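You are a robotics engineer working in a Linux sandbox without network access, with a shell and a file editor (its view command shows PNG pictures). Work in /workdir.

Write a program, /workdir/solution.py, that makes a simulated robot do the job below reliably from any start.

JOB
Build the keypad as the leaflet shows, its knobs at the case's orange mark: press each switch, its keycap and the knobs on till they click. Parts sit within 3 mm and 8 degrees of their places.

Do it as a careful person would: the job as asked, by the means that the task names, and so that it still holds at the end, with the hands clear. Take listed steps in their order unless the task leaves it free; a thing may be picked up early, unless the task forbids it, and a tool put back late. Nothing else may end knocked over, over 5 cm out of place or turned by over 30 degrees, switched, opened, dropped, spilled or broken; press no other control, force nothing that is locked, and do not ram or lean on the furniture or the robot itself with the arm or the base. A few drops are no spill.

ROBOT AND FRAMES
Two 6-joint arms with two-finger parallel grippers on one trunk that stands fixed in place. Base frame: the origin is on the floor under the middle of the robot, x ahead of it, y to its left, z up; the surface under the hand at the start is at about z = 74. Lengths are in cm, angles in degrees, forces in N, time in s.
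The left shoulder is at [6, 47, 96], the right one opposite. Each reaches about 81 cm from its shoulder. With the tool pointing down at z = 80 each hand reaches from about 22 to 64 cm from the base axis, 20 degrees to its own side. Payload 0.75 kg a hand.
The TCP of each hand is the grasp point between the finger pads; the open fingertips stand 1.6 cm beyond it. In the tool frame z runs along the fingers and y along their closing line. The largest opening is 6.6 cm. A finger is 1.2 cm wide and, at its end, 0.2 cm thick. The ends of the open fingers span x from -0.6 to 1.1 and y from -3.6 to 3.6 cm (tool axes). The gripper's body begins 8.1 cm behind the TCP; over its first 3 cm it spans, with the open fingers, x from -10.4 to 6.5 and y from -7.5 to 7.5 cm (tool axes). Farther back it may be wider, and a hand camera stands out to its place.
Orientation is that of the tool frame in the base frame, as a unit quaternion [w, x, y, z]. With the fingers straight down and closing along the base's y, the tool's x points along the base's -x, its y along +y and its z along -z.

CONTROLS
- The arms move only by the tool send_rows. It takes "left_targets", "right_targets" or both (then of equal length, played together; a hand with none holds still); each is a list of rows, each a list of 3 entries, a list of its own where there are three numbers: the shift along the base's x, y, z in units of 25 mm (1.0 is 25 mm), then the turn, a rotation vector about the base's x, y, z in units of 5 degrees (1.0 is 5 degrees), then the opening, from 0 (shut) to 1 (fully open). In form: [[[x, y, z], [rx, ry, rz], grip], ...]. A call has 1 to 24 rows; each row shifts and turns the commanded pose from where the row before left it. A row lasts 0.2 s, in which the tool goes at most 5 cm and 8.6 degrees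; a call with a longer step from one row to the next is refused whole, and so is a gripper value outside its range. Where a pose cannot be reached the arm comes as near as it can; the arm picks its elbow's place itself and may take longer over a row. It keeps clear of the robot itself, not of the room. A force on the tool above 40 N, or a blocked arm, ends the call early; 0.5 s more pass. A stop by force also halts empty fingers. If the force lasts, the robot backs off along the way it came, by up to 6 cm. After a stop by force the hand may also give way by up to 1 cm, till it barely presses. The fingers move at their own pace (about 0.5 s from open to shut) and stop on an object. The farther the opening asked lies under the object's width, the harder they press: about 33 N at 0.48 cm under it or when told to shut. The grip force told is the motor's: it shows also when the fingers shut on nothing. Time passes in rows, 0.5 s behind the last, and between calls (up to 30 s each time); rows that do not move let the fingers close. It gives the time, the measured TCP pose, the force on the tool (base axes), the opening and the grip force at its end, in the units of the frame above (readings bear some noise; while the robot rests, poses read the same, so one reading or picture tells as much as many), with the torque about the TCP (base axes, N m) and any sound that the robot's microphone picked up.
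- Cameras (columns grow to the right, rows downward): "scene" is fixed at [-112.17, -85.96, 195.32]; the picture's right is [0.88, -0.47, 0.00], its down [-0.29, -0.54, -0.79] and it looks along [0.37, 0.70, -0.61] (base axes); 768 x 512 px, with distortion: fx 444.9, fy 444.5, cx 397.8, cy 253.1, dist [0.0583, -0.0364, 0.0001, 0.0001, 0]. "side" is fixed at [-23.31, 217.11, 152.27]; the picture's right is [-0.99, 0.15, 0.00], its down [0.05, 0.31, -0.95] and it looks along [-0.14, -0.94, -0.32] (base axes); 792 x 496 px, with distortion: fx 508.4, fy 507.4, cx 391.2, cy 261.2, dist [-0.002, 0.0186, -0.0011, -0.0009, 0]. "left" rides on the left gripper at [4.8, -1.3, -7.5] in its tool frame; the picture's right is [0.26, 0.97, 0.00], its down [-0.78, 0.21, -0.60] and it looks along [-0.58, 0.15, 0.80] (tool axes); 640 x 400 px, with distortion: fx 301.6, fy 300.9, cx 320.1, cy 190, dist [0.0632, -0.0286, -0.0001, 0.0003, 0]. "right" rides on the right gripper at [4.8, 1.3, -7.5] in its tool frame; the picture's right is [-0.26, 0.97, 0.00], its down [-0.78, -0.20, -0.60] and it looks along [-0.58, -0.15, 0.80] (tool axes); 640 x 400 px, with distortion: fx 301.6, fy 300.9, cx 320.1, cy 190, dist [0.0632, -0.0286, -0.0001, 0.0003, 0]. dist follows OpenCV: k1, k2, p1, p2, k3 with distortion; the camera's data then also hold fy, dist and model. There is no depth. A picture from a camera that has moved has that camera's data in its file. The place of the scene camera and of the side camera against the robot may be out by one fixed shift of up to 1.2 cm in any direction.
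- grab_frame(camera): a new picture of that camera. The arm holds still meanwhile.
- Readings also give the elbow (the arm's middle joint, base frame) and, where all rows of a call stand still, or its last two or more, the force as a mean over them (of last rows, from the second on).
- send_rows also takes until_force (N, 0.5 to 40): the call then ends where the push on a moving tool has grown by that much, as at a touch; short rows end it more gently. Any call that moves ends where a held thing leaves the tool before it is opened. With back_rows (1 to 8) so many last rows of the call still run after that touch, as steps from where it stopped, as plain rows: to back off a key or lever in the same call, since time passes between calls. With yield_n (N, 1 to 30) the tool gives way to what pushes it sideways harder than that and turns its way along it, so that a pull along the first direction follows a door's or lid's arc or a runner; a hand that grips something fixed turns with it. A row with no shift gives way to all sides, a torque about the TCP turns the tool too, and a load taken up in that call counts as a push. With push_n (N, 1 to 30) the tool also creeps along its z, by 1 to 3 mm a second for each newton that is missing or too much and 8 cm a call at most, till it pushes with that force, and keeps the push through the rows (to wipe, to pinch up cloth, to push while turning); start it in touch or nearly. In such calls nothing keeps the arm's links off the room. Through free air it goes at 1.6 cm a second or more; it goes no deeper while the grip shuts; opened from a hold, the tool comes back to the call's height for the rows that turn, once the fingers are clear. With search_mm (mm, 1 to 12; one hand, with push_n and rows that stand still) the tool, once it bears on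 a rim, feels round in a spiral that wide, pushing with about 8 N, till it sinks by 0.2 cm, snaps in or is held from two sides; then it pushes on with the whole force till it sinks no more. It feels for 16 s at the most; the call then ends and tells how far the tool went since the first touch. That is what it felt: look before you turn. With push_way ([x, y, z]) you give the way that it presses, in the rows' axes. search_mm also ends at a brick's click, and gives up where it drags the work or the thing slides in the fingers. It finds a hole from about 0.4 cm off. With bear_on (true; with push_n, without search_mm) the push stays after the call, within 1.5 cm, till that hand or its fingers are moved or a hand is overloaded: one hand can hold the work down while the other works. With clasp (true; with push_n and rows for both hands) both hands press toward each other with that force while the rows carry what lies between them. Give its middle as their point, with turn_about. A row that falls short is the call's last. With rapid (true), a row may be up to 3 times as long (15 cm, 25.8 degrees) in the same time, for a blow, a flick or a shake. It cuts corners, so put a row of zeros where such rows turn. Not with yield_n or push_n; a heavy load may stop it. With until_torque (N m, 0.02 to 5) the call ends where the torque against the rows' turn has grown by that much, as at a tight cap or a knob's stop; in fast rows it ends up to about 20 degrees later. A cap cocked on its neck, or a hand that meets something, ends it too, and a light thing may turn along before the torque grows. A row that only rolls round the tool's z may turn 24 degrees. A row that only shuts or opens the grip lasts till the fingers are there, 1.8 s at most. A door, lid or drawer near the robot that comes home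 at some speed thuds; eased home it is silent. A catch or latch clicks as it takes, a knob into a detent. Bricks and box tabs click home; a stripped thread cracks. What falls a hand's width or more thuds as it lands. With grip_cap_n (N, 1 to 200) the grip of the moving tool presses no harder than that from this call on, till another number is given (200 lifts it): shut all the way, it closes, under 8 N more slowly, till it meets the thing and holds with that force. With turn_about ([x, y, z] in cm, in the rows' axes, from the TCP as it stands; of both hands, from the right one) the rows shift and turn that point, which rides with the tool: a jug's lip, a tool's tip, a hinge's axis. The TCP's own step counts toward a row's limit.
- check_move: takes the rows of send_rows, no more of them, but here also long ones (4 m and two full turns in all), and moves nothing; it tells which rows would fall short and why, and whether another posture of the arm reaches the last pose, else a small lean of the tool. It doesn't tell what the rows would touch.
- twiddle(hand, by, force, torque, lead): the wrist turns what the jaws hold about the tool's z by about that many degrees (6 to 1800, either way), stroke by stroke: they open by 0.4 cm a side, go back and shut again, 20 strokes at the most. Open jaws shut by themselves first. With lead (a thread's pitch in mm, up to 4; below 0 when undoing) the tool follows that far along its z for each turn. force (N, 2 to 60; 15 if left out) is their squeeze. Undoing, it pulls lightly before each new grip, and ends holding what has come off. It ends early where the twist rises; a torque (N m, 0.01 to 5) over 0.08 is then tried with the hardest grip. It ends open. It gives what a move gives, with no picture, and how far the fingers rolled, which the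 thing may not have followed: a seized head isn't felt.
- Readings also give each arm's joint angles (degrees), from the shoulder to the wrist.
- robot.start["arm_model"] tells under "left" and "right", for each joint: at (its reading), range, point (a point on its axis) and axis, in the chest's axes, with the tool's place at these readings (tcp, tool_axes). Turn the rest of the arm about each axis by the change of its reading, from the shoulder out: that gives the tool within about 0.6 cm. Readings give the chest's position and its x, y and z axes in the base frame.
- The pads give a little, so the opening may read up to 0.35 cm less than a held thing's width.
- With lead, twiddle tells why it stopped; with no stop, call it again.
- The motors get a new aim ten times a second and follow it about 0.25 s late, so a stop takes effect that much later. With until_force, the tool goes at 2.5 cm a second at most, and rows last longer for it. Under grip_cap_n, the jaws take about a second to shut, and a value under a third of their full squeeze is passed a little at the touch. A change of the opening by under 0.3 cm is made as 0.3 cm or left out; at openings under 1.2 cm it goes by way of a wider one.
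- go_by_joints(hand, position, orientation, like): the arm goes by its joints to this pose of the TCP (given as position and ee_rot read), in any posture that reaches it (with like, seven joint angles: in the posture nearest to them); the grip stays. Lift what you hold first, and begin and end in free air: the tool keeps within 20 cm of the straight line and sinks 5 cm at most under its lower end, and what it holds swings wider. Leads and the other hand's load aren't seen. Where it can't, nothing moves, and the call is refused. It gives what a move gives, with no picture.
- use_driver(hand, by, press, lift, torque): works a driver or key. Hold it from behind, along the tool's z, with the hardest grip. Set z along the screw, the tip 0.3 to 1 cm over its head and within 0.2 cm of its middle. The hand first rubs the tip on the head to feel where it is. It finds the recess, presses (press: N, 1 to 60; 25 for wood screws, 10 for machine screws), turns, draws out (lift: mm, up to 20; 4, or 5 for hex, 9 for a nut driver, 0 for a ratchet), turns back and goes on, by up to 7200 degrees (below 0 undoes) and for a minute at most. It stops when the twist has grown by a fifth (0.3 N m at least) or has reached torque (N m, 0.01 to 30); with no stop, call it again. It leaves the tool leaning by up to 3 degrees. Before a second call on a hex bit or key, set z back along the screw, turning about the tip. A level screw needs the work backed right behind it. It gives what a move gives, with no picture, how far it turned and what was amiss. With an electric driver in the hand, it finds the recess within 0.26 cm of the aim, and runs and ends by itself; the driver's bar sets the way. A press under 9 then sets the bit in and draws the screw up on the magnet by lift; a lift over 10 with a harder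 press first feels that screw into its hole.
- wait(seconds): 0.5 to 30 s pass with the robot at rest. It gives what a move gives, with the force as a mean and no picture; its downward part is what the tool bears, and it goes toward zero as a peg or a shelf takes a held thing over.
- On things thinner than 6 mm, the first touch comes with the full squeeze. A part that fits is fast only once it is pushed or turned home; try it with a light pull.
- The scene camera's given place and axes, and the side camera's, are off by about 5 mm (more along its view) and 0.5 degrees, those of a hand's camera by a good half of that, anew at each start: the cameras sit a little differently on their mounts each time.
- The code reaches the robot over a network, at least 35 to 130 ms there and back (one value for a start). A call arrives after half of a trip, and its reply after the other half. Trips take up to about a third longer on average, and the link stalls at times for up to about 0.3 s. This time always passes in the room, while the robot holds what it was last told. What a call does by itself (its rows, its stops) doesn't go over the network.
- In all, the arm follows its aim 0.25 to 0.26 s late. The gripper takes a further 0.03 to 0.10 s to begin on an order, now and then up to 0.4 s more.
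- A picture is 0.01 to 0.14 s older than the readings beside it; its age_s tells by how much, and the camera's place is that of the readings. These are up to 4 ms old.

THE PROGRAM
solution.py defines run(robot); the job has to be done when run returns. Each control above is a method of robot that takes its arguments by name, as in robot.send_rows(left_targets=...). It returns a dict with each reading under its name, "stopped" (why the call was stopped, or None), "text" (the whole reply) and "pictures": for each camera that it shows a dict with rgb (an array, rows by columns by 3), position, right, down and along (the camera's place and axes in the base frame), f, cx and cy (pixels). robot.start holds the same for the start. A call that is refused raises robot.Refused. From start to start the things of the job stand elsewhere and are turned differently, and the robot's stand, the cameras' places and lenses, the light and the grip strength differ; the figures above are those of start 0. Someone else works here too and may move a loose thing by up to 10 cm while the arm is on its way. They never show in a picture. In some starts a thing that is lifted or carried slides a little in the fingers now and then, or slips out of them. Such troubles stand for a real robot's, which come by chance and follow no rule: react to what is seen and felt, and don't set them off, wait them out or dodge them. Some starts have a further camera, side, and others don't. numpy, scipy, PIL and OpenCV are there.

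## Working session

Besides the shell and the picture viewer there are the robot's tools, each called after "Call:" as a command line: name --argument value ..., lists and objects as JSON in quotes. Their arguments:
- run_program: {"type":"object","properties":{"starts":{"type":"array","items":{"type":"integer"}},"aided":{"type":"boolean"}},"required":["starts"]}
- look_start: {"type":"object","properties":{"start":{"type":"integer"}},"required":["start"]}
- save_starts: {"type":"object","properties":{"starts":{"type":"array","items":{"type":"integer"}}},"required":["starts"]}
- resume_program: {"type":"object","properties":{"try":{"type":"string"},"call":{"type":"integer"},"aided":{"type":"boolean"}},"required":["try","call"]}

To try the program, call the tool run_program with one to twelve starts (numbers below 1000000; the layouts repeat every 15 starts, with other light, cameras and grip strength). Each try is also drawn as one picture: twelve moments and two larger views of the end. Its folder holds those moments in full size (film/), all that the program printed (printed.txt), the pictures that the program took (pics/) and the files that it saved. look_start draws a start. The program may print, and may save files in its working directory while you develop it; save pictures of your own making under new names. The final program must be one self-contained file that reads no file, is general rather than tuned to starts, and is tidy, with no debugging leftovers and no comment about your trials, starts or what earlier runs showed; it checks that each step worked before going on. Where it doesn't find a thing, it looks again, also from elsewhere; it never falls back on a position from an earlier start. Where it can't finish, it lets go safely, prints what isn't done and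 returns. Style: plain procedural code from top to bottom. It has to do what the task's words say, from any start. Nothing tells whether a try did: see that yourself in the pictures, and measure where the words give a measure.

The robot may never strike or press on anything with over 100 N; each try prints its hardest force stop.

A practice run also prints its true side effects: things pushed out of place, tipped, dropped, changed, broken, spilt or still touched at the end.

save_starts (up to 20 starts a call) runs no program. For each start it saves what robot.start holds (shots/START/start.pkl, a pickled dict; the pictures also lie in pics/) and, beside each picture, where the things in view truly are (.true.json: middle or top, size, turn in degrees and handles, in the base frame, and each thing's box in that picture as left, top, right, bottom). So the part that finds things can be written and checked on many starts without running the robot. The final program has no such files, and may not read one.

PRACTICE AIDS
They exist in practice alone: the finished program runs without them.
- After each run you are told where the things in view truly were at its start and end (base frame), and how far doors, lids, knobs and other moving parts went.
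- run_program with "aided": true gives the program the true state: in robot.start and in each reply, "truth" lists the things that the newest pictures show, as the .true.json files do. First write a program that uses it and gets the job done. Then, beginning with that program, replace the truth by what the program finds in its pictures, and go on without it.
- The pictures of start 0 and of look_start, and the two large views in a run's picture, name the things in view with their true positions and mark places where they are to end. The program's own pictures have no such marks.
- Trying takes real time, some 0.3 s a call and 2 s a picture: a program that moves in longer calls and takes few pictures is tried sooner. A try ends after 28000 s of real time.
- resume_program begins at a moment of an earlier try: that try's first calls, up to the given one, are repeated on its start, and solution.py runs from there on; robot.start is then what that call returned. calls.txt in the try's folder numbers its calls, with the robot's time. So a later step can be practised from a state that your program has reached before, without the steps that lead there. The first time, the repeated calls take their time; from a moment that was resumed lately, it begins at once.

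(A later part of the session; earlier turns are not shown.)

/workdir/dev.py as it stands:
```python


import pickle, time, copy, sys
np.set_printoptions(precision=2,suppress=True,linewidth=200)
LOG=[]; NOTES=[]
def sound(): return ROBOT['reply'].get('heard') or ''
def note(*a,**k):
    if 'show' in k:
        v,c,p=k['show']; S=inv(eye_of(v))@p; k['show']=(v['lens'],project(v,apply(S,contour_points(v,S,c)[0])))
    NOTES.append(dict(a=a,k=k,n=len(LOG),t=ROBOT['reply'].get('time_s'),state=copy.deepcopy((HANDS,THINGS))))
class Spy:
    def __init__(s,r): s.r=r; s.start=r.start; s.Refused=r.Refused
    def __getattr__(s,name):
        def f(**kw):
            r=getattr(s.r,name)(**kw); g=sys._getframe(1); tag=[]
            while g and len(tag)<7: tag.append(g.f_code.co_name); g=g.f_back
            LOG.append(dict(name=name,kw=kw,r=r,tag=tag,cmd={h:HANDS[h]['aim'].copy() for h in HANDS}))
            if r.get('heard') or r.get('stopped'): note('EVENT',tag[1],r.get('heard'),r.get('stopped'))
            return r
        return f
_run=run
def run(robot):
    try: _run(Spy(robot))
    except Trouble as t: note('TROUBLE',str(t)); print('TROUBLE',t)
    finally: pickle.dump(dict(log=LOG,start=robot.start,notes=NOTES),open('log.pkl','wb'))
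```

```bash
cd /workdir && ls && sh mk; wc -l p?.py dev.py && cat p1.py
```

```text
all.py
an1.py
an2.py
an3.py
an4.py
an5.py
an6.py
an7.py
b0.py
ba1.pkl
ba1.py
ba2.py
ba3.py
ba4.py
cal1.py
cal2.py
cams5.pkl
cams8.pkl
common.py
dev.py
ds.py
dv.py
ed.py
ef.py
exp.py
exprun.py
jl.py
kin.py
lay.py
lg.py
mk
mkr.py
mont.py
nt.py
off.py
old
p1.py
p2.py
p3.py
p4.py
p5.py
p6.py
pics
runs
sh.py
shots
solution.py
start0
t1.py
t10.py
t11.py
t12.py
t13.py
t14.py
t15.py
t16.py
t17.py
t18.py
t19.py
t2.py
t20.py
t21.py
t22.py
t23.py
t24.py
t25.py
t3.py
t4.py
t5.py
t6.py
t7.py
t8.py
t9.py
v
  300 p1.py
  230 p2.py
  119 p3.py
  172 p4.py
  110 p5.py
  192 p6.py
   25 dev.py
 1148 total
"""Builds the five-key pad: board, plate, switches, keycaps and knobs, in the leaflet's order.

Lengths are in cm. Poses are 4 x 4 matrices in the base frame. The pose of a hand is that of the
middle of its fingertips, with the axes of the tool frame.
"""
import itertools
import re

import cv2
import numpy as np
from numpy import degrees, radians
from numpy.linalg import inv, norm
from scipy.optimize import least_squares
from scipy.spatial.transform import Rotation

# ---------------------------------------------------------------- the robot

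SIDE = {"left": -1, "right": 1}
UPPER_ARM, FOREARM, WRIST_TO_TCP, ELBOW_KINK = 30.59, 30.0, 19.97, 11.22
TCP_TO_TIP = np.array([0.5, 0.0, 1.58])
WIDEST = 6.6
TABLE, TRAVEL_HEIGHT = 74.0, 86.0
# How far each joint's aim lies beyond its reading (degrees) while the hand sinks or rises slowly.
SINKING_LEAD = np.array([0, -0.35, -0.3, 0, -0.35, 0])
RISING_LEAD = np.array([0, -2.3, -0.3, 0, 0.1, 0])
SLIDING_LEAD = np.array([0, -2.7, 0, 0, 0, 0])
STIFFNESS = np.array([120, 135, 370, 60, 60, 60])    # N m per radian

ROBOT = {}    # the robot and its latest readings
THINGS = {}   # for each thing: its kind, its colour, its pose and whether it is built in
HANDS = {}    # for each hand: its commanded pose, its opening and its calibration


class Trouble(Exception):
    """A step did not work."""


# ---------------------------------------------------------------- geometry

def frame(position=(0, 0, 0), turn=(0, 0, 0)):
    pose = np.eye(4)
    pose[:3, :3] = cv2.Rodrigues(np.array(turn, float))[0]
    pose[:3, 3] = position
    return pose


def level(position, yaw):
    return frame(position, [0, 0, radians(yaw)])


def raised(pose, height):
    return frame([0, 0, height]) @ pose


def pointing_down(position, yaw, lean=0.0):
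    """A hand's pose: its camera looks toward yaw, and its fingers lean that way."""
    return level(position, yaw) @ frame(turn=[0, np.pi - radians(lean), 0])


def apply(pose, points):
    return np.asarray(points, float) @ pose[:3, :3].T + pose[:3, 3]


def turn_of(pose):
    return Rotation.from_matrix(pose[:3, :3]).as_rotvec()


def yaw_of(pose):
    return degrees(np.arctan2(pose[1, 0], pose[0, 0]))


def tilt_of(pose):
    return degrees(np.arccos(np.clip(pose[2, 2], -1, 1)))


def between(start, end, share):
    pose = frame(turn=share * turn_of(end @ inv(start))) @ start
    pose[:3, 3] = start[:3, 3] + share * (end[:3, 3] - start[:3, 3])
    return pose


def eased(count):
    """The shares of a way that starts and ends softly."""
    speeds = np.minimum(np.minimum(np.arange(count), np.arange(count)[::-1]) + 0.7, 3)
    return np.cumsum(speeds) / speeds.sum()


# ---------------------------------------------------------------- kinematics
# Joints: waist, shoulder (from upright), elbow (from straight), forearm roll, wrist bend, hand roll.

def shoulder(hand):
    return np.array([6.0, -47.0 * SIDE[hand], 96.0])


def bearing(hand, point):
    x, y = (point - shoulder(hand))[:2]
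    return degrees(np.arctan2(y, x))


def chain(hand, joints):
    """The hand's pose at these joint angles, and its Jacobian."""
    pose, points, axes = frame(shoulder(hand)), [], []
    for angle, axis, length in zip(joints, (2, 1, 1, 2, 1, 2), (0, UPPER_ARM, FOREARM, 0, 0, WRIST_TO_TCP)):
        points.append(pose[:3, 3])
        axes.append(pose[:3, axis])
        pose = pose @ frame(turn=np.eye(3)[axis] * angle)
        pose[:3, 3] += length * pose[:3, 2]
    pose = pose @ frame(TCP_TO_TIP)
    return pose, np.hstack([np.cross(axes, pose[:3, 3] - points), axes]).T


def forward(hand, joints):
    return chain(hand, joints)[0]


def wrist_of(pose):
    return pose[..., :3, 3] - pose[..., :3, :3] @ (TCP_TO_TIP + [0, 0, WRIST_TO_TCP])


def inverse(hand, pose):
    """The joint angles for one pose or an array of them. Out of reach the elbow comes out straight."""
    x, y, z = np.moveaxis(wrist_of(pose) - shoulder(hand), -1, 0)
    square = x * x + y * y + z * z
    elbow = np.arccos(np.clip((square - UPPER_ARM ** 2 - FOREARM ** 2) / (2 * UPPER_ARM * FOREARM), -1, 1))
    waist = np.arctan2(y, x)
    upper = np.arctan2(np.hypot(x, y), z) - np.arctan2(FOREARM * np.sin(elbow), UPPER_ARM + FOREARM * np.cos(elbow))
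    pitch = upper + elbow
    along = np.stack([np.cos(waist) * np.sin(pitch), np.sin(waist) * np.sin(pitch), np.cos(pitch)], -1)
    across = np.stack([-np.sin(waist), np.cos(waist), 0 * waist], -1)
    rest = np.stack([np.cross(across, along), across, along], -2) @ pose[..., :3, :3]
    return np.stack([waist, upper, elbow, np.arctan2(rest[..., 1, 2], rest[..., 0, 2]),
                     np.arccos(np.clip(rest[..., 2, 2], -1, 1)), np.arctan2(rest[..., 2, 1], -rest[..., 2, 0])], -1)


def true_pose(hand, joints):
    """Where the hand truly is when its joints read so."""
    state = HANDS[hand]
    return frame(state["base"]) @ forward(hand, joints + state["offsets"]) @ frame(state["shift"])


def joints_for(hand, pose):
    """What the joints read when the hand truly is at this pose."""
    state = HANDS[hand]
    return inverse(hand, frame(-state["base"]) @ pose @ frame(-state["shift"])) - state["offsets"]


def leeway(hand, pose):
    """How many degrees the arm keeps from its nearest limit at these poses; below zero it can't go there."""
    joints = degrees(joints_for(hand, pose))
    _, upper, elbow, forearm, bend, roll = np.moveaxis(joints, -1, 0)
    elbow = elbow + min(0.0, degrees(HANDS[hand]["offsets"][2]))
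    nearest = np.min([pose[..., 0, :] @ [x, y, -11, 1] for x, y in ((-11.5, 0), (6, 0), (0, 7.5), (0, -7.5))], 0)
    return np.min([79 - upper, (elbow - 22) / 2, (135 - elbow) / 2, (110 - abs(forearm)) / 2, (bend - 18) / 1.5,
                   (118 - bend) * 2, (171 - abs(roll)) * 2, (nearest - 20) * 3], 0)


# ---------------------------------------------------------------- moving

def receive(reply):
    ROBOT["reply"] = reply
    ROBOT["sounds"] += re.findall("snap|click|pop", reply.get("heard") or "")


def reading(hand, name):
    return ROBOT["reply"][f"{hand}_{name}"]


def read_pose(hand):
    w, x, y, z = reading(hand, "ee_rot")
    return frame(reading(hand, "position"), Rotation.from_quat([x, y, z, w]).as_rotvec()) @ frame(TCP_TO_TIP)


def read_joints(hand):
    """The joint angles, sharpened by the reading of the tool's pose."""
    told, side = reading(hand, "joint angles"), SIDE[hand]
    joints = radians([side * told[0], told[1] + ELBOW_KINK, told[3] - ELBOW_KINK,
                      side * told[4], told[5], side * told[6]])
    pose, jacobian = chain(hand, joints)
    read = read_pose(hand)
    miss = np.r_[read[:3, 3] - pose[:3, 3], turn_of(read @ inv(pose))]
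    weighted = jacobian.T / np.repeat([0.007, radians(0.06)], 3) ** 2
    return joints + np.linalg.solve(weighted @ jacobian + np.eye(6) / radians(0.035) ** 2, weighted @ miss)


def hand_pose(hand):
    return true_pose(hand, read_joints(hand))


def arm_torques(hand):
    """What waist, shoulder and elbow bear beyond the arm's weight (N m), friction included."""
    pose, jacobian = chain(hand, read_joints(hand))
    levers = jacobian[:3, :3].T + np.cross(jacobian[3:, :3].T, wrist_of(pose) - pose[:3, 3])
    return -levers @ ROBOT["reply"].get(f"{hand}_mean force", reading(hand, "ft_force")) / 100


def play(hand, aims, **options):
    """Sends one row for each commanded pose. The robot takes steps in hundredths of a cm and a degree."""
    state = HANDS[hand]
    for first in range(0, len(aims), 24):
        rows = []
        for aim in aims[first:first + 24]:
            old, new = state["aim"] @ frame(-TCP_TO_TIP), aim @ frame(-TCP_TO_TIP)
            shift, turn = np.round([(new - old)[:3, 3], degrees(turn_of(new @ inv(old)))], 2)
            rows.append([(shift / 2.5).tolist(), (turn / 5).tolist(), state["opening"] / WIDEST])
            state["aim"] = frame(old[:3, 3] + shift, radians(turn)) @ frame(-old[:3, 3]) @ state["aim"]
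        receive(ROBOT["robot"].send_rows(**{hand + "_targets": rows}, **options))
        if ROBOT["reply"]["stopped"]:
            state["aim"] = read_pose(hand)
            raise Trouble(f"the {hand} hand was stopped")


def aim_for(hand, pose):
    """The commanded pose that brings a sinking hand to this true pose."""
    if leeway(hand, pose) < -2:
        raise Trouble(f"the {hand} hand can't reach that far")
    return forward(hand, joints_for(hand, pose) + radians(SINKING_LEAD))


def take_command(hand):
    """Commands the pose where the hand is, so that the commanded pose is known exactly."""
    aim = raised(read_pose(hand), 1)
    x, y, z, w = Rotation.from_matrix(aim[:3, :3]).as_quat()
    receive(ROBOT["robot"].go_by_joints(hand=hand, position=apply(aim, -TCP_TO_TIP).tolist(),
                                        orientation=[w, x, y, z], like=list(reading(hand, "joint angles"))))
    HANDS[hand]["aim"] = aim


def glide(hand, pose, speed=4.0):
    """Moves along a straight line."""
    start, end = HANDS[hand]["aim"], aim_for(hand, pose)
    length = max(norm(end[:3, 3] - start[:3, 3]), 15 * norm(turn_of(end @ inv(start))))
    play(hand, [between(start, end, share) for share in eased(int(3 + 5 * length / speed))])


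def joint_path(hand, joints, count):
    start = inverse(hand, HANDS[hand]["aim"])
    return [forward(hand, start + share * (joints - start)) for share in eased(count)]


def travel(hand, pose):
    """A long way through free air; neither the hand nor its load dips below the way's lower end."""
    state, end = HANDS[hand], inverse(hand, aim_for(hand, pose))
    outline = np.concatenate([np.zeros((1, 3))] + state["load"])
    for count in itertools.count(4, 2):
        aims = [state["aim"]] + joint_path(hand, end, count)
        lows = [apply(aim, outline)[:, 2].min() for aim in aims]
        aims = [raised(aim, max(0, min(lows[0], lows[-1]) - low)) for aim, low in zip(aims, lows)]
        if all(norm((b - a)[:3, 3]) < 3.5 and norm(turn_of(b @ inv(a))) < radians(8.4) for a, b in zip(aims, aims[1:])):
            return play(hand, aims[1:])


def rise(hand, height=TRAVEL_HEIGHT):
    """Goes straight up. The shoulder's friction is taken up first, or the hand would swing instead."""
    joints = read_joints(hand)
    way = height - hand_pose(hand)[2, 3] - 2
    if way > 0:
        aims = joint_path(hand, joints + radians(RISING_LEAD), 3)
        play(hand, aims + [raised(aims[-1], way * share ** 1.5) for share in eased(int(4 + way))])


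def steer(hand, miss, lead, gentle):
    """One step of a slow descent: shifts the hand by what it misses, and gives the shoulder's present lead.
    The stiff elbow jumps when it is asked for little, so a gentle step leaves it where it is."""
    start, joints = HANDS[hand]["aim"], read_joints(hand)
    wanted = degrees(inverse(hand, frame(miss) @ forward(hand, joints)) - joints)
    aimed = joints + radians([wanted[0] + np.clip(3 * wanted[0], -0.13, 0.13), max(wanted[1], 0) + lead,
                              wanted[2] + SINKING_LEAD[2], 0, 0, 0])
    if gentle and abs(wanted[2]) < 0.45:
        aimed[1] += radians(0.5 * wanted[2])
        aimed[2] = inverse(hand, start)[2] - radians(0.6 * wanted[2])
    shift = wrist_of(forward(hand, aimed)) - wrist_of(start)
    shares = np.sin(np.pi / 2 * np.minimum(np.outer(np.arange(1, 7) / 6, [2, 2, 1]), 1))
    play(hand, [frame(shift * share) @ start for share in shares])
    upper = read_joints(hand)[1]
    if upper - joints[1] < radians(0.1):
        return lead
    return np.clip((lead + degrees(inverse(hand, HANDS[hand]["aim"])[1] - upper)) / 2, -1.2, 0.2)


def descend(hand, point, goal, gaps=(2.0, 1.2, 0.65, 0.35, 0.15, 0.0)):
    """Brings a point that rides with the hand down to a goal, in shrinking steps."""
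    lead = SINKING_LEAD[1]
    for gap in gaps:
        miss = goal + [0, 0, gap] - apply(hand_pose(hand), point)
        lead = steer(hand, miss, lead, gap < 0.2)
    note("descend", hand, miss=goal - apply(hand_pose(hand), point), lead=lead)
    return lead


def push(hand, joints, force, count=5):
    """Bears down with about this force (N) on what the hand touches at these joint angles."""
    torques = -force * chain(hand, joints)[1][2] / 100
    play(hand, joint_path(hand, joints + radians(SINKING_LEAD) + torques / STIFFNESS, count))


def set_fingers(hand, opening, **options):
    HANDS[hand]["opening"] = float(np.clip(opening, 0, WIDEST))
    play(hand, [HANDS[hand]["aim"]] * 2, **options)
```

```bash
cd /workdir && cat p2.py p3.py
```

```text
# ---------------------------------------------------------------- shapes
# A solid is a convex set of corners. A contour is (tone, solid, others): the solid's silhouette,
# richer in that tone inside than outside, as far as it lies clear of the other solids.

COLOURS = ("red", "yellow", "green", "blue", "purple")
TONES = {"red": (1.2, -0.6, -0.6), "yellow": (0.6, 0.4, -1.0), "green": (-1.3, 1.8, -0.5), "blue": (-1.2, -0.2, 1.4),
         "purple": (0.5, -2.0, 1.5), "brass": (1.0, 0.3, -1.3), "orange": (1.2, -0.2, -1.0),
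         "light": (0.5, 0.5, 0.8), "dark": (-0.6, -0.6, -0.6)}


def block(x_range, y_range, z_range):
    return np.array(list(itertools.product(x_range, y_range, z_range)), float)


def box(half_x, half_y, z_range, x=0.0):
    return block((x - half_x, x + half_x), (-half_y, half_y), z_range)


def drum(radius, z_range, x=0.0):
    angles = np.arange(24) * np.pi / 12
    return np.array([[x + radius * np.cos(a), radius * np.sin(a), z] for a in angles for z in z_range])


def union(tone, solids, others=()):
    return [(tone, solid, [s for s in solids if s is not solid] + list(others)) for solid in solids]


def fingers(opening):
    finger = np.array([[-0.5, 0, 0], [0.5, 0, 0], [0.5, 0.13, 0], [-3.85, 0.95, -9], [-3.85, 5, -9], [1.61, 3.05, -6]])
    return [(finger + [0, opening / 2 - 0.026, 0]) * [1, side, 1] for side in (1, -1)]


# Every thing has its origin under its middle; the keypad's parts have their x toward the knobs.
KEY_X = {colour: -7.4 + 2.2 * i for i, colour in enumerate(COLOURS)}
SHAFT_X = (4.4, 7.4)
REST_TOP, HOLDER_TOP = 75.8, 74.9
PAD_TOP, BOARD_THICK, PLATE_THICK = 1.5, 0.2, 0.5

SLAB = box(9.95, 3.05, (0.1, 1.1))
WALLS = [wall * [end, 1, 1] for end in (1, -1) for wall in (
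    block((9.03, 9.53), (-2.53, 2.53), (1.1, 2.2)), block((6.6, 9.53), (2.03, 2.53), (1.1, 2.2)),
    block((6.6, 9.53), (-2.53, -2.03), (1.1, 2.2)))]
POCKET = box(9.03, 2.03, [2.1])
MARK = block((5.94, 8.79), (-3.02, -2.65), [1.15])
SQUARES = [box(0.76, 0.76, [BOARD_THICK], x) for x in KEY_X.values()]
SHAFTS = [drum(0.3, (0.74, 1.66), x) for x in SHAFT_X]
HOLES = [box(0.76, 0.76, [PLATE_THICK], x) for x in KEY_X.values()] + [box(0.7, 0.7, [PLATE_THICK], x) for x in SHAFT_X]
HOUSING = np.r_[box(0.765, 0.765, (0.54, 0.86)), box(0.69, 0.69, [1.2])]
STEM = box(0.275, 0.275, (1.4, 1.62))
SOLIDS = {"case": [SLAB] + WALLS, "board": [box(9, 2, (0, BOARD_THICK))] + SHAFTS, "plate": [box(9, 2, (0, PLATE_THICK))],
          "switch": [HOUSING, STEM, box(0.69, 0.69, (0, 0.5))], "knob": [drum(0.975, (0.06, 1.54))],
          "cap": [np.r_[box(0.85, 0.85, (0.03, 0.75)), box(0.77, 0.77, [1.1])]], "holder": [box(9.2, 1.4, (0, 0.9))]}
CONTOURS = {
    "case": union("dark", SOLIDS["case"]) + [("dark", box(8.62, 1.5, (1.15, PAD_TOP)), WALLS), 
                                             ("dark", POCKET, [box(6.8, 3, [2.1])]), ("orange", MARK, WALLS)],
    "board": [("dark", SOLIDS["board"][0], SHAFTS)] + [(c, square, SHAFTS) for c, square in zip(COLOURS, SQUARES)],
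    "plate": [("light", SOLIDS["plate"][0], [])] + [("dark", hole, []) for hole in HOLES],
    "switch": [(None, HOUSING, [STEM]), ("light", STEM, [])],
    "cap": [(None, SOLIDS["cap"][0], [])], "knob": [("brass", SOLIDS["knob"][0], [])],
    "holder": [("dark", SOLIDS["holder"][0], [])]}


def contours_of(thing):
    return [(tone or thing["colour"], solid, others) for tone, solid, others in CONTOURS[thing["kind"]]]


# ---------------------------------------------------------------- pictures

def project(view, points):
    """The pixels of points that are given in the camera's frame."""
    lens = view["lens"]
    k1, k2, p1, p2, k3 = lens["dist"]
    x, y = (points[:, :2] / np.maximum(points[:, 2:], 0.5)).T
    square = np.minimum(x * x + y * y, 2.0)
    gain = 1 + square * (k1 + square * (k2 + square * k3))
    return np.c_[lens["f"] * (x * gain + 2 * p1 * x * y + p2 * (square + 2 * x * x)) + lens["cx"],
                 lens["fy"] * (y * gain + p1 * (square + 2 * y * y) + 2 * p2 * x * y) + lens["cy"]]


def rays(view, pixels):
    lens = view["lens"]
    matrix = np.array([[lens["f"], 0, lens["cx"]], [0, lens["fy"], lens["cy"]], [0, 0, 1]])
    flat = cv2.undistortPoints(np.array(pixels, float).reshape(-1, 1, 2), matrix, np.array(lens["dist"], float))[:, 0]
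    return np.c_[flat, np.ones(len(flat))]


def eye_of(view):
    return true_pose(view["hand"], view["joints"]) @ HANDS[view["hand"]]["camera"]


def hull_of(pixels):
    return cv2.convexHull(pixels.astype(np.float32), returnPoints=False)[:, 0]


def blank_out(view, pose, solids):
    """Marks what these solids hide in a view. Their pose is given in the camera's frame."""
    for solid in solids:
        pixels = project(view, apply(pose, solid))
        hull = np.round(pixels[hull_of(pixels)]).astype(np.int32)
        cv2.fillConvexPoly(view["clear"], hull, 0)
        cv2.polylines(view["clear"], [hull], True, 0, 6)


def view_from(hand, picture):
    """A picture with the table as its white, with the fingers marked, and with where it was taken."""
    rgb = picture["rgb"]
    view = {"hand": hand, "joints": read_joints(hand), "lens": picture, "clear": np.zeros(rgb.shape[:2], np.uint8)}
    view["clear"][3:-3, 3:-3] = 1
    blank_out(view, inv(HANDS[hand]["camera"]), fingers(reading(hand, "gripper_width")))
    seen = rgb[view["clear"] > 0][::7]
    white = np.median(seen[seen.min(1) >= 0.6 * np.percentile(seen.min(1), 85)], 0)
    view["image"] = (rgb / np.maximum(white, 1)).astype(np.float32)
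    return view


def look(hand):
    receive(ROBOT["robot"].wait(seconds=0.5))
    return view_from(hand, ROBOT["robot"].grab_frame(camera=hand)["pictures"][hand])


def sample(image, pixels, how=cv2.INTER_LINEAR):
    return cv2.remap(image, pixels.astype(np.float32), None, how)


def is_clear(view, pixels):
    return sample(view["clear"], pixels[None], cv2.INTER_NEAREST)[0] > 0


# ---------------------------------------------------------------- fitting shapes to pictures

def sides_of(view, pose, solid):
    """The sides of a solid's silhouette: their ends, their first pixels and their outward normals."""
    pixels = project(view, apply(pose, solid))
    first = hull_of(pixels)
    last = np.roll(first, -1)
    normals = (pixels[last] - pixels[first]) @ [[0, -1], [1, 0]]
    return solid[first], solid[last], pixels[first], normals / (norm(normals, axis=1, keepdims=True) + 1e-9)


def contour_points(view, pose, contours):
    """Visible points along the contours, each with its normal in the picture and its tone."""
    found = []
    for tone, solid, others in contours:
        starts, ends, _, normals = sides_of(view, pose, solid)
        lengths = norm(ends - starts, axis=1)
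        counts = np.round(lengths / (0.09 + 0.02 * lengths)).astype(int)
        side = np.repeat(np.arange(len(counts)), counts)
        shares = np.concatenate([(np.arange(count) + 1) / (count + 1) for count in counts])
        points = starts[side] + shares[:, None] * (ends - starts)[side]
        pixels = project(view, apply(pose, points))
        visible = is_clear(view, pixels) & (apply(pose, points)[:, 2] > 3)
        for other in others:
            _, _, corners, outward = sides_of(view, pose, other)
            visible &= (pixels @ outward.T - (corners * outward).sum(1)).max(1) > 2
        found.append(np.c_[points, normals[side], np.tile(TONES[tone], (len(side), 1))][visible])
    return np.split(np.concatenate(found), [3, 5], axis=1)


def edge_profiles(views, contours, pose, offsets):
    """For each contour point: how sharply its tone falls at these offsets (pixels) along its normal,
    and how far the point moves along it with each of the pose's six freedoms."""
    falls, slopes = [np.zeros((0, len(offsets)))], [np.zeros((0, 6))]
    for view in views:
        seen = inv(eye_of(view)) @ pose
        points, normals, tones = contour_points(view, seen, contours)
        if not len(points):
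            continue
        pixels = project(view, apply(seen, points))
        moved = [project(view, apply(seen @ frame(step[:3], step[3:]), points)) for step in 1e-4 * np.eye(6)]
        slopes.append(((moved - pixels) * normals).sum(2).T / 1e-4)
        wider = np.arange(offsets[0] - 1, offsets[-1] + 1.1, 0.5)
        line = pixels[:, None] + wider[:, None] * normals[:, None]
        rgb = sum(sample(view["image"], line + (normals[:, None, ::-1] * [-k, k])) for k in (-1, 0, 1)) / 3
        tone = np.einsum("nkc,nc->nk", rgb, tones)
        falls.append(tone[:, :-4] - tone[:, 4:])
    return np.concatenate(falls), np.concatenate(slopes)


def search(views, contours, pose, spans):
    """The best pose on a grid round this one, and its score. Spans: three shifts (cm), three turns (degrees)."""
    spans = np.r_[spans[:3], radians(spans[3:])]
    offsets = np.arange(-30, 30.1, 0.5)
    falls, slopes = edge_profiles(views, contours, pose, offsets)
    if len(falls) < 8:
        return pose, 0.0
    counts = np.minimum(np.ceil(spans * np.percentile(abs(slopes), 90, axis=0) / 1.2), 12).astype(int)
    grid = np.stack(np.meshgrid(*[np.linspace(-s, s, 2 * n + 1) for s, n in zip(spans, counts)]), -1).reshape(-1, 6)
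    merit, score = np.tanh(np.maximum(falls - 0.03, 0) / 0.25), np.zeros(len(grid))
    for row, slope in zip(merit, slopes):
        score += row.take(np.round(2 * (grid @ slope - offsets[0])).astype(int), mode="clip")
    best = grid[score.argmax()]
    return pose @ frame(best[:3], best[3:]), score.max() / len(merit)


def refine(views, contours, pose, expected, doubt):
    """Draws a pose onto the nearest edges, held toward the expected one as far as the doubt (cm, degrees) is small.
    Gives the pose and, for each visible contour point, whether it lies on an edge."""
    firmness = np.diag(np.r_[doubt[:3], radians(doubt[3:])] ** -2.0)
    offsets = np.arange(-4, 4.1, 0.5)
    for reach in (2.5, 1.5, 1.2):
        falls, slopes = edge_profiles(views, contours, pose, offsets)
        before, here, after = falls[:, :-2], falls[:, 1:-1], falls[:, 2:]
        peaks = here * (here >= before) * (here > after) * (here > 0.05)
        places = offsets[1:-1] + 0.25 * (before - after) / np.minimum(before - 2 * here + after, -1e-6)
        chosen = np.arange(len(peaks)), (peaks * np.exp(-0.5 * (offsets[1:-1] / reach) ** 2)).argmax(1)
        strength, misses = np.tanh(peaks[chosen] / 0.2), np.clip(places[chosen], -4, 4)
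        away, step = inv(expected) @ pose, np.zeros(6)
        for _ in range(4):
            weighted = slopes.T * strength / (1 + (2 * (misses - slopes @ step) / reach) ** 2) / 1.5 ** 2
            step = np.linalg.solve(weighted @ slopes + firmness,
                                   weighted @ misses - firmness @ np.r_[away[:3, 3], turn_of(away)])
        pose = pose @ frame(step[:3], step[3:])
    return pose, (strength > 0.3) & (abs(misses - slopes @ step) < 1.5)


def fit_camera(hand, picture):
    """Finds how the camera sits against the fingers, from their silhouette."""
    told = frame(picture["position"])
    told[:3, :3] = Rotation.from_matrix(np.transpose([picture[k] for k in ("right", "down", "along")])).as_matrix()
    HANDS[hand]["camera"] = inv(read_pose(hand)) @ told
    view = view_from(hand, picture)
    view["clear"][3:-3, 3:-3] = 1
    contours, expected = union("dark", fingers(reading(hand, "gripper_width"))), hand_pose(hand)
    pose, _ = search([view], contours, expected, [0.6, 0.6, 0.6, 0, 0, 0])
    for _ in range(2):
        pose, support = refine([view], contours, pose, expected, [0.3, 0.3, 0.3, 0.5, 0.5, 0.5])
    HANDS[hand]["camera"] = HANDS[hand]["mount"] = inv(pose) @ eye_of(view)
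    return support.mean()


# ---------------------------------------------------------------- coloured spots and calibration

HUES = {"red": (2, 9), "yellow": (50, 14.5), "green": (132, 22), "blue": (222, 16), "purple": (272, 20)}
SPOT_HEIGHTS = {"cap": 74.55, "knob": 74.8, "switch": 75.68, "square": 75.98}
BENCH = np.array([[22, -48], [68, 54]])


def on_plane(origins, directions, height):
    return origins + directions * ((height - origins[..., 2]) / directions[..., 2])[..., None]


def spots_in(view):
    """The coloured blobs of a part's size that a view shows whole."""
    image = cv2.GaussianBlur(view["image"], (0, 0), 1)
    hue, saturation, value = np.moveaxis(cv2.cvtColor(image, cv2.COLOR_RGB2HSV), 2, 0)
    eye, spots = eye_of(view), []
    for colour, (middle, width) in HUES.items():
        mask = (abs((hue - middle + 180) % 360 - 180) < width) & (saturation > 0.27) & (saturation * value > 0.13)
        for outline in cv2.findContours(mask.astype(np.uint8), cv2.RETR_EXTERNAL, cv2.CHAIN_APPROX_NONE)[0]:
            hull = cv2.convexHull(outline)
            moments = cv2.moments(hull)
            if moments["m00"] < 60 or not is_clear(view, outline[:, 0]).all():
                continue
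            pixel = np.array([moments["m10"], moments["m01"]]) / moments["m00"]
            ray = rays(view, pixel)[0]
            ray /= norm(ray)
            way = eye[:3, :3] @ ray
            distance = (eye[2, 3] - TABLE - 1.2) / max(-way[2], 0.01)
            size = np.sqrt(moments["m00"] * ray[2] ** 3) * distance / view["lens"]["f"]
            if way[2] > -0.5 or not 1.15 < size < 2.8 or cv2.contourArea(outline) < 0.8 * moments["m00"]:
                continue
            rim, around = (sample(image, pixel + k * (outline - pixel))[:, 0] for k in (0.75, 1.3))
            spots.append({"view": view, "ray": ray, "colour": colour, "distance": distance, "size": size,
                          "hue": np.percentile(cv2.cvtColor(rim[None], cv2.COLOR_RGB2HSV)[..., 0], 30),
                          "around": np.percentile(around.mean(1), 40), "pixel": pixel})
    return spots


def sight_lines(spots):
    eyes = {id(spot["view"]): spot["view"] for spot in spots}
    eyes = {key: eye_of(view) for key, view in eyes.items()}
    eyes = np.array([eyes[id(spot["view"])] for spot in spots])
    return eyes[:, :3, 3], np.einsum("nij,nj->ni", eyes[:, :3, :3], [spot["ray"] for spot in spots])


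def kind_of(spots):
    """Switches stand on their dark holder; brass is redder than the yellow cap."""
    hue, around = np.median([[spot["hue"], spot["around"]] for spot in spots], 0)
    return "switch" if around < 0.52 else "knob" if spots[0]["colour"] == "yellow" and hue < 43 else "cap"


def board_among(landmarks):
    """The landmarks that lie in a row as the board's squares do, and the board's pose."""
    best, best_pose = [], None
    for first, last in itertools.permutations(landmarks, 2):
        way = last["position"] - first["position"]
        apart = KEY_X[last["colour"]] - KEY_X[first["colour"]]
        if apart > 0 and abs(norm(way[:2]) - apart) < 0.5:
            pose = level([*first["position"][:2], REST_TOP], degrees(np.arctan2(way[1], way[0])))
            pose = pose @ frame([-KEY_X[first["colour"]], 0, 0])
            row = [mark for mark in landmarks
                   if norm(apply(inv(pose), mark["position"])[:2] - [KEY_X[mark["colour"]], 0]) < 0.5]
            if len(row) > max(len(best), 2):
                best, best_pose = row, pose
    return best, best_pose


def landmarks_from(spots, radius):
    """Groups the spots that different views show of the same thing on the bench."""
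    if not spots:
        return []
    origins, ways = sight_lines(spots)
    places = on_plane(origins, ways, np.array([SPOT_HEIGHTS[kind_of([spot])] for spot in spots]))[:, :2]
    colours, distances = (np.array([spot[key] for spot in spots]) for key in ("colour", "distance"))
    apart = norm(places[:, None] - places, axis=2) + 99 * (colours[:, None] != colours)
    free, landmarks = np.all((places > BENCH[0]) & (places < BENCH[1]), 1), []
    while free.any():
        seed = (free * (np.maximum(radius - apart, 0) @ free)).argmax()
        near = [i for i in np.argsort(-apart[seed]) if free[i] and apart[seed, i] < radius]
        members = list({id(spots[i]["view"]): i for i in near}.values())
        free[members] = False
        group = [spots[i] for i in members]
        kind = kind_of(group)
        hits = on_plane(origins[members], ways[members], SPOT_HEIGHTS[kind])
        position = np.average(hits, 0, (ways[members, 2] / distances[members]) ** 2)
        landmarks.append({"kind": kind, "colour": str(colours[seed]), "position": position, "spots": group})
    for mark in board_among(landmarks)[0]:
        mark["kind"], mark["position"][2] = "square", SPOT_HEIGHTS["square"]
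    return landmarks


def calibrate(spots):
    """Finds the joints' reading errors and the cameras' lean that make all views agree on the landmarks."""
    doubt = np.tile(np.r_[radians([0.5, 0.5, 0.5, 2, 2, 1.5, 0.2, 0.2, 0.2]), 0.2, 0.1, 0.1, 0.7, 0.7, 0.3], 2)

    def adopt(values):
        for state, own in zip(HANDS.values(), np.split(values * doubt, 2)):
            state.update(offsets=own[:6], camera=frame(turn=own[6:9]) @ state["mount"], shift=own[9:12], base=own[12:])

    def misses(values, used, owners, heights):
        adopt(values[:30])
        origins, ways = sight_lines(used)
        toward = np.c_[values[30:].reshape(-1, 2), heights][owners] - origins
        angles = (toward / norm(toward, axis=1, keepdims=True) - ways) / 0.004
        return np.r_[(angles / (1 + (angles ** 2).sum(1, keepdims=True)) ** 0.3).ravel(), values[:30]]

    values = np.zeros(30)
    for radius in (3.0, 1.5, 0.8):
        landmarks = [mark for mark in landmarks_from(spots, radius) if len(mark["spots"]) > 1]
        if len(landmarks) < 3:
            raise Trouble("too few parts are in sight")
        used = [spot for mark in landmarks for spot in mark["spots"]]
        owners = [i for i, mark in enumerate(landmarks) for _ in mark["spots"]]
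        positions = np.array([mark["position"] for mark in landmarks])
        values = least_squares(misses, np.r_[values[:30], positions[:, :2].ravel()], ftol=1e-3, max_nfev=25,
                               args=(used, owners, positions[:, 2])).x
        adopt(values[:30])
```

```bash
cd /workdir && cat p4.py
```

```text
# ---------------------------------------------------------------- finding things

SMALL = ("switch", "cap", "knob")
# Where the right hand looks over the bench from: x, y, z, yaw and lean. The left hand mirrors it.
OVERVIEWS = ((42, -26, 97, -90, -25), (48, -26, 97, -45, -25), (37, -20, 95, 15, -12), (42, -18, 92, 90, -10),
             (42, -10, 97, 135, -25), (48, -10, 97, 180, -25), (48, -36, 95, 175, -25))
# Closer views for the calibration: yaw against the arm, lean and distance.
CLOSE_VIEWS = ((140, -5, 9), (100, -15, 11), (50, 0, 8), (0, 15, 8), (-10, -20, 11), (-60, -5, 8), (-140, -20, 9))


def fit_thing(views, thing, reach=1.0):
    """Corrects a thing's pose if the views show it within reach (cm) of where it is expected."""
    contours, kind = keypad_contours() if thing["kind"] == "case" else contours_of(thing), thing["kind"]
    turn = {"knob": 0.01, "cap": 15, "switch": 15}.get(kind, 3)
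    pose, _ = max((search(views, contours, thing["pose"] @ level([0, 0, 0], yaw), [reach, reach, 0, 0, 0, turn])
                   for yaw in ((0, 30, -30) if turn == 15 else (0,))), key=lambda found: found[1])
    pose, _ = search(views, contours, pose, [0.2, 0.2, 0, 0, 0, turn / 3])
    loose = [0.01] * 3 if kind in SMALL else [0.15, 0.3, 0.3]
    pose, support = refine(views, contours, pose, level(pose[:3, 3], yaw_of(pose)), [1, 1, *loose, turn])
    found = len(support) > 35 and support.mean() > 0.72
    note("fit", thing["name"], found, n=len(support), sup=support.mean() if len(support) else 0, moved=(pose - thing["pose"])[:3, 3], yaw=yaw_of(inv(thing["pose"]) @ pose), show=(views[-1], contours, pose))
    if found:
        thing["pose"] = pose
    return found


def keypad_contours():
    """The contours of the case with what is built in so far."""
    built = [thing for thing in THINGS.values() if thing["built"]]
    if not built:
        return CONTOURS["case"]
    solids = {thing["name"]: [apply(thing["seat"], solid) for solid in SOLIDS[thing["kind"]]] for thing in built}
    parts = [solid for thing in built if thing["kind"] in SMALL for solid in solids[thing["name"]]]
    above = parts + solids["board"][1:]
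    contours = union("dark", SOLIDS["case"], above + solids["board"][:1] + solids.get("plate", []))
    if "plate" not in solids:
        return contours + [(tone, solid + [0, 0, PAD_TOP], above + WALLS) for tone, solid, _ in CONTOURS["board"]]
    top = PAD_TOP + BOARD_THICK + PLATE_THICK
    return (contours + [("light", solids["plate"][0], above + WALLS), ("light", box(9, 2, [top]), above + [box(7, 3, [top])])]
            + [("dark", hole + [0, 0, PAD_TOP + BOARD_THICK], above) for hole in HOLES])


def mosaic(views, height):
    """The bench from straight above, as it looks at this height, and the place of each pixel."""
    places = np.stack(np.meshgrid(*[np.arange(*ends, 0.25) for ends in BENCH.T], [height], indexing="ij"), -1)[:, :, 0]
    total, weights = np.full(places.shape, 1e-12), 1e-12
    for view in views:
        eye = eye_of(view)
        seen = apply(inv(eye), places)
        pixels, distance = project(view, seen.reshape(-1, 3)).reshape(*seen.shape[:2], 2), norm(seen, axis=2)
        weight = sample(view["clear"], pixels, cv2.INTER_NEAREST) * (seen[..., 2] > 0.6 * distance)
        weight = (weight * (eye[2, 3] - height) ** 6 / distance ** 8)[..., None]
        total, weights = total + weight * sample(view["image"], pixels), weights + weight
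    return total / weights, places


def gap_to(solid, points):
    """How far points lie outside a solid's footprint."""
    low, high = solid.min(0)[:2], solid.max(0)[:2]
    return norm(np.maximum(np.maximum(low - points[..., :2], points[..., :2] - high), 0), axis=-1)


def room_at(points, but=None):
    """How far points are from the nearest thing on the bench."""
    return np.min([gap_to(SOLIDS[thing["kind"]][0], apply(inv(thing["pose"]), points))
                   for thing in THINGS.values() if thing is not but and thing["pose"] is not None and not thing["built"]]
                  + [np.full(points.shape[:-1], 99.0)], 0)


def find_large(views, thing):
    """Finds the case, the board or the plate by its outline in the mosaic."""
    kind = thing["kind"]
    height = TABLE if kind == "case" else REST_TOP
    image, places = mosaic(views, height + SOLIDS[kind][0][:, 2].max())
    image = np.minimum(image[..., 2], 1.4) if kind == "plate" else -np.clip(image.mean(2), 0.5, 0.85)
    free, candidates = room_at(places, thing) > 1.5, []
    patch = np.stack(np.meshgrid(*[np.arange(-11, 11.1, 0.25)] * 2, [0], indexing="ij"), -1)[:, :, 0]
    for yaw in range(0, 180, 3):
        points = apply(level([0, 0, 0], -yaw), patch)
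        gap = gap_to(SOLIDS[kind][0], points)
        inside = (gap == 0) & (gap_to(box(8.1, 0.75, [0]), points) > 0 if kind == "plate" else True)
        outside = (gap < 1) & ~inside
        score = free * cv2.filter2D(image, -1, inside / inside.sum() - outside / outside.sum())
        candidates.append((score.max(), level([*places.reshape(-1, 3)[score.argmax(), :2], height], yaw)))
    pose = max(candidates, key=lambda candidate: candidate[0])[1]
    views = sorted(views, key=lambda view: -sight_of(view, apply(pose, [[x, 0, 1] for x in range(-9, 10, 2)])))[:4]
    # The mark, the squares and the holes tell one end from the other.
    telling = CONTOURS[kind][-1:] if kind == "case" else CONTOURS[kind][1:]
    ends = [search(views, CONTOURS[kind], pose @ level([0, 0, 0], yaw), [1, 1, 0, 0, 0, 3])[0] for yaw in (0, 180)]
    scores = [search(views, telling, end, [0.1, 0.1, 0, 0, 0, 0])[1] for end in ends]
    note("ends", kind, scores=scores, top=max(c[0] for c in candidates))
    trial = dict(thing, pose=ends[np.argmax(scores)])
    if max(scores) > min(scores) + 0.1 and fit_thing(views, trial):
        thing["pose"] = trial["pose"]


def sight_of(view, points):
    """How well a view shows these points."""
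    seen = apply(inv(eye_of(view)), points)
    distances = norm(seen, axis=1)
    return (is_clear(view, project(view, seen)) * (seen[:, 2] > 0.6 * distances) / distances).mean()


def find_small(landmarks, thing):
    """Finds a switch, a cap or a knob among the landmarks that no other thing accounts for."""
    for mark in landmarks:
        if (mark["kind"], mark["colour"]) == (thing["kind"], thing["colour"]) and room_at(mark["position"], thing) > 0.3:
            trial = dict(thing, pose=level([*mark["position"][:2], HOLDER_TOP if thing["kind"] == "switch" else TABLE], 0))
            views = [spot["view"] for spot in sorted(mark["spots"], key=lambda spot: spot["distance"])[:3]]
            if fit_thing(views, trial, 0.4):
                thing["pose"] = trial["pose"]
                return


def find_missing(views):
    landmarks = landmarks_from([spot for view in views for spot in spots_in(view)], 0.8)
    for thing in sorted(THINGS.values(), key=lambda thing: ("switch", "cap", "knob", "board", "plate", "case").index(thing["kind"])):
        if thing["pose"] is not None:
            continue
        if thing["kind"] in SMALL:
            find_small(landmarks, thing)
        elif thing["kind"] == "board":
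            thing["pose"] = board_among(landmarks)[1]
        else:
            find_large(views, thing)


def viewpoint(hand, point, yaw, lean, distance):
    """A pose from which the hand's camera sees a point between the open fingers."""
    return pointing_down(point, bearing(hand, point) + yaw, lean) @ frame(distance * np.array([0.3, 0.1 * SIDE[hand], -0.95]))


def park(hand):
    home = pointing_down([32, -44 * SIDE[hand], 92], 0)
    if norm((hand_pose(hand) - home)[:3, 3]) > 6:
        rise(hand)
        travel(hand, home)


def take_turn(hand):
    """Clears the bench of the other hand, and brings this one up to travel."""
    park("left" if hand == "right" else "right")
    rise(hand)


def overview(hand):
    take_turn(hand)
    for x, y, z, yaw, lean in OVERVIEWS:
        travel(hand, pointing_down([x, y * SIDE[hand], z], yaw * SIDE[hand], lean))
        yield look(hand)


def survey():
    """Looks over the bench with both hands, calibrates them, and gives the views."""
    views = []
    for hand in ("left", "right"):
        own = list(overview(hand))
        landmarks = landmarks_from([spot for view in own for spot in spots_in(view)], 3.0)
        points = [mark["position"] for mark in landmarks]
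        for yaw, lean, distance in CLOSE_VIEWS:
            for index, point in enumerate(points):
                pose = viewpoint(hand, np.r_[point[:2], REST_TOP + 1], yaw * SIDE[hand], lean, distance)
                if leeway(hand, pose) > 3:
                    points.append(points.pop(index))
                    travel(hand, pose)
                    own.append(look(hand))
                    break
        views += own
    calibrate([spot for view in views for spot in spots_in(view)])
    return views
```

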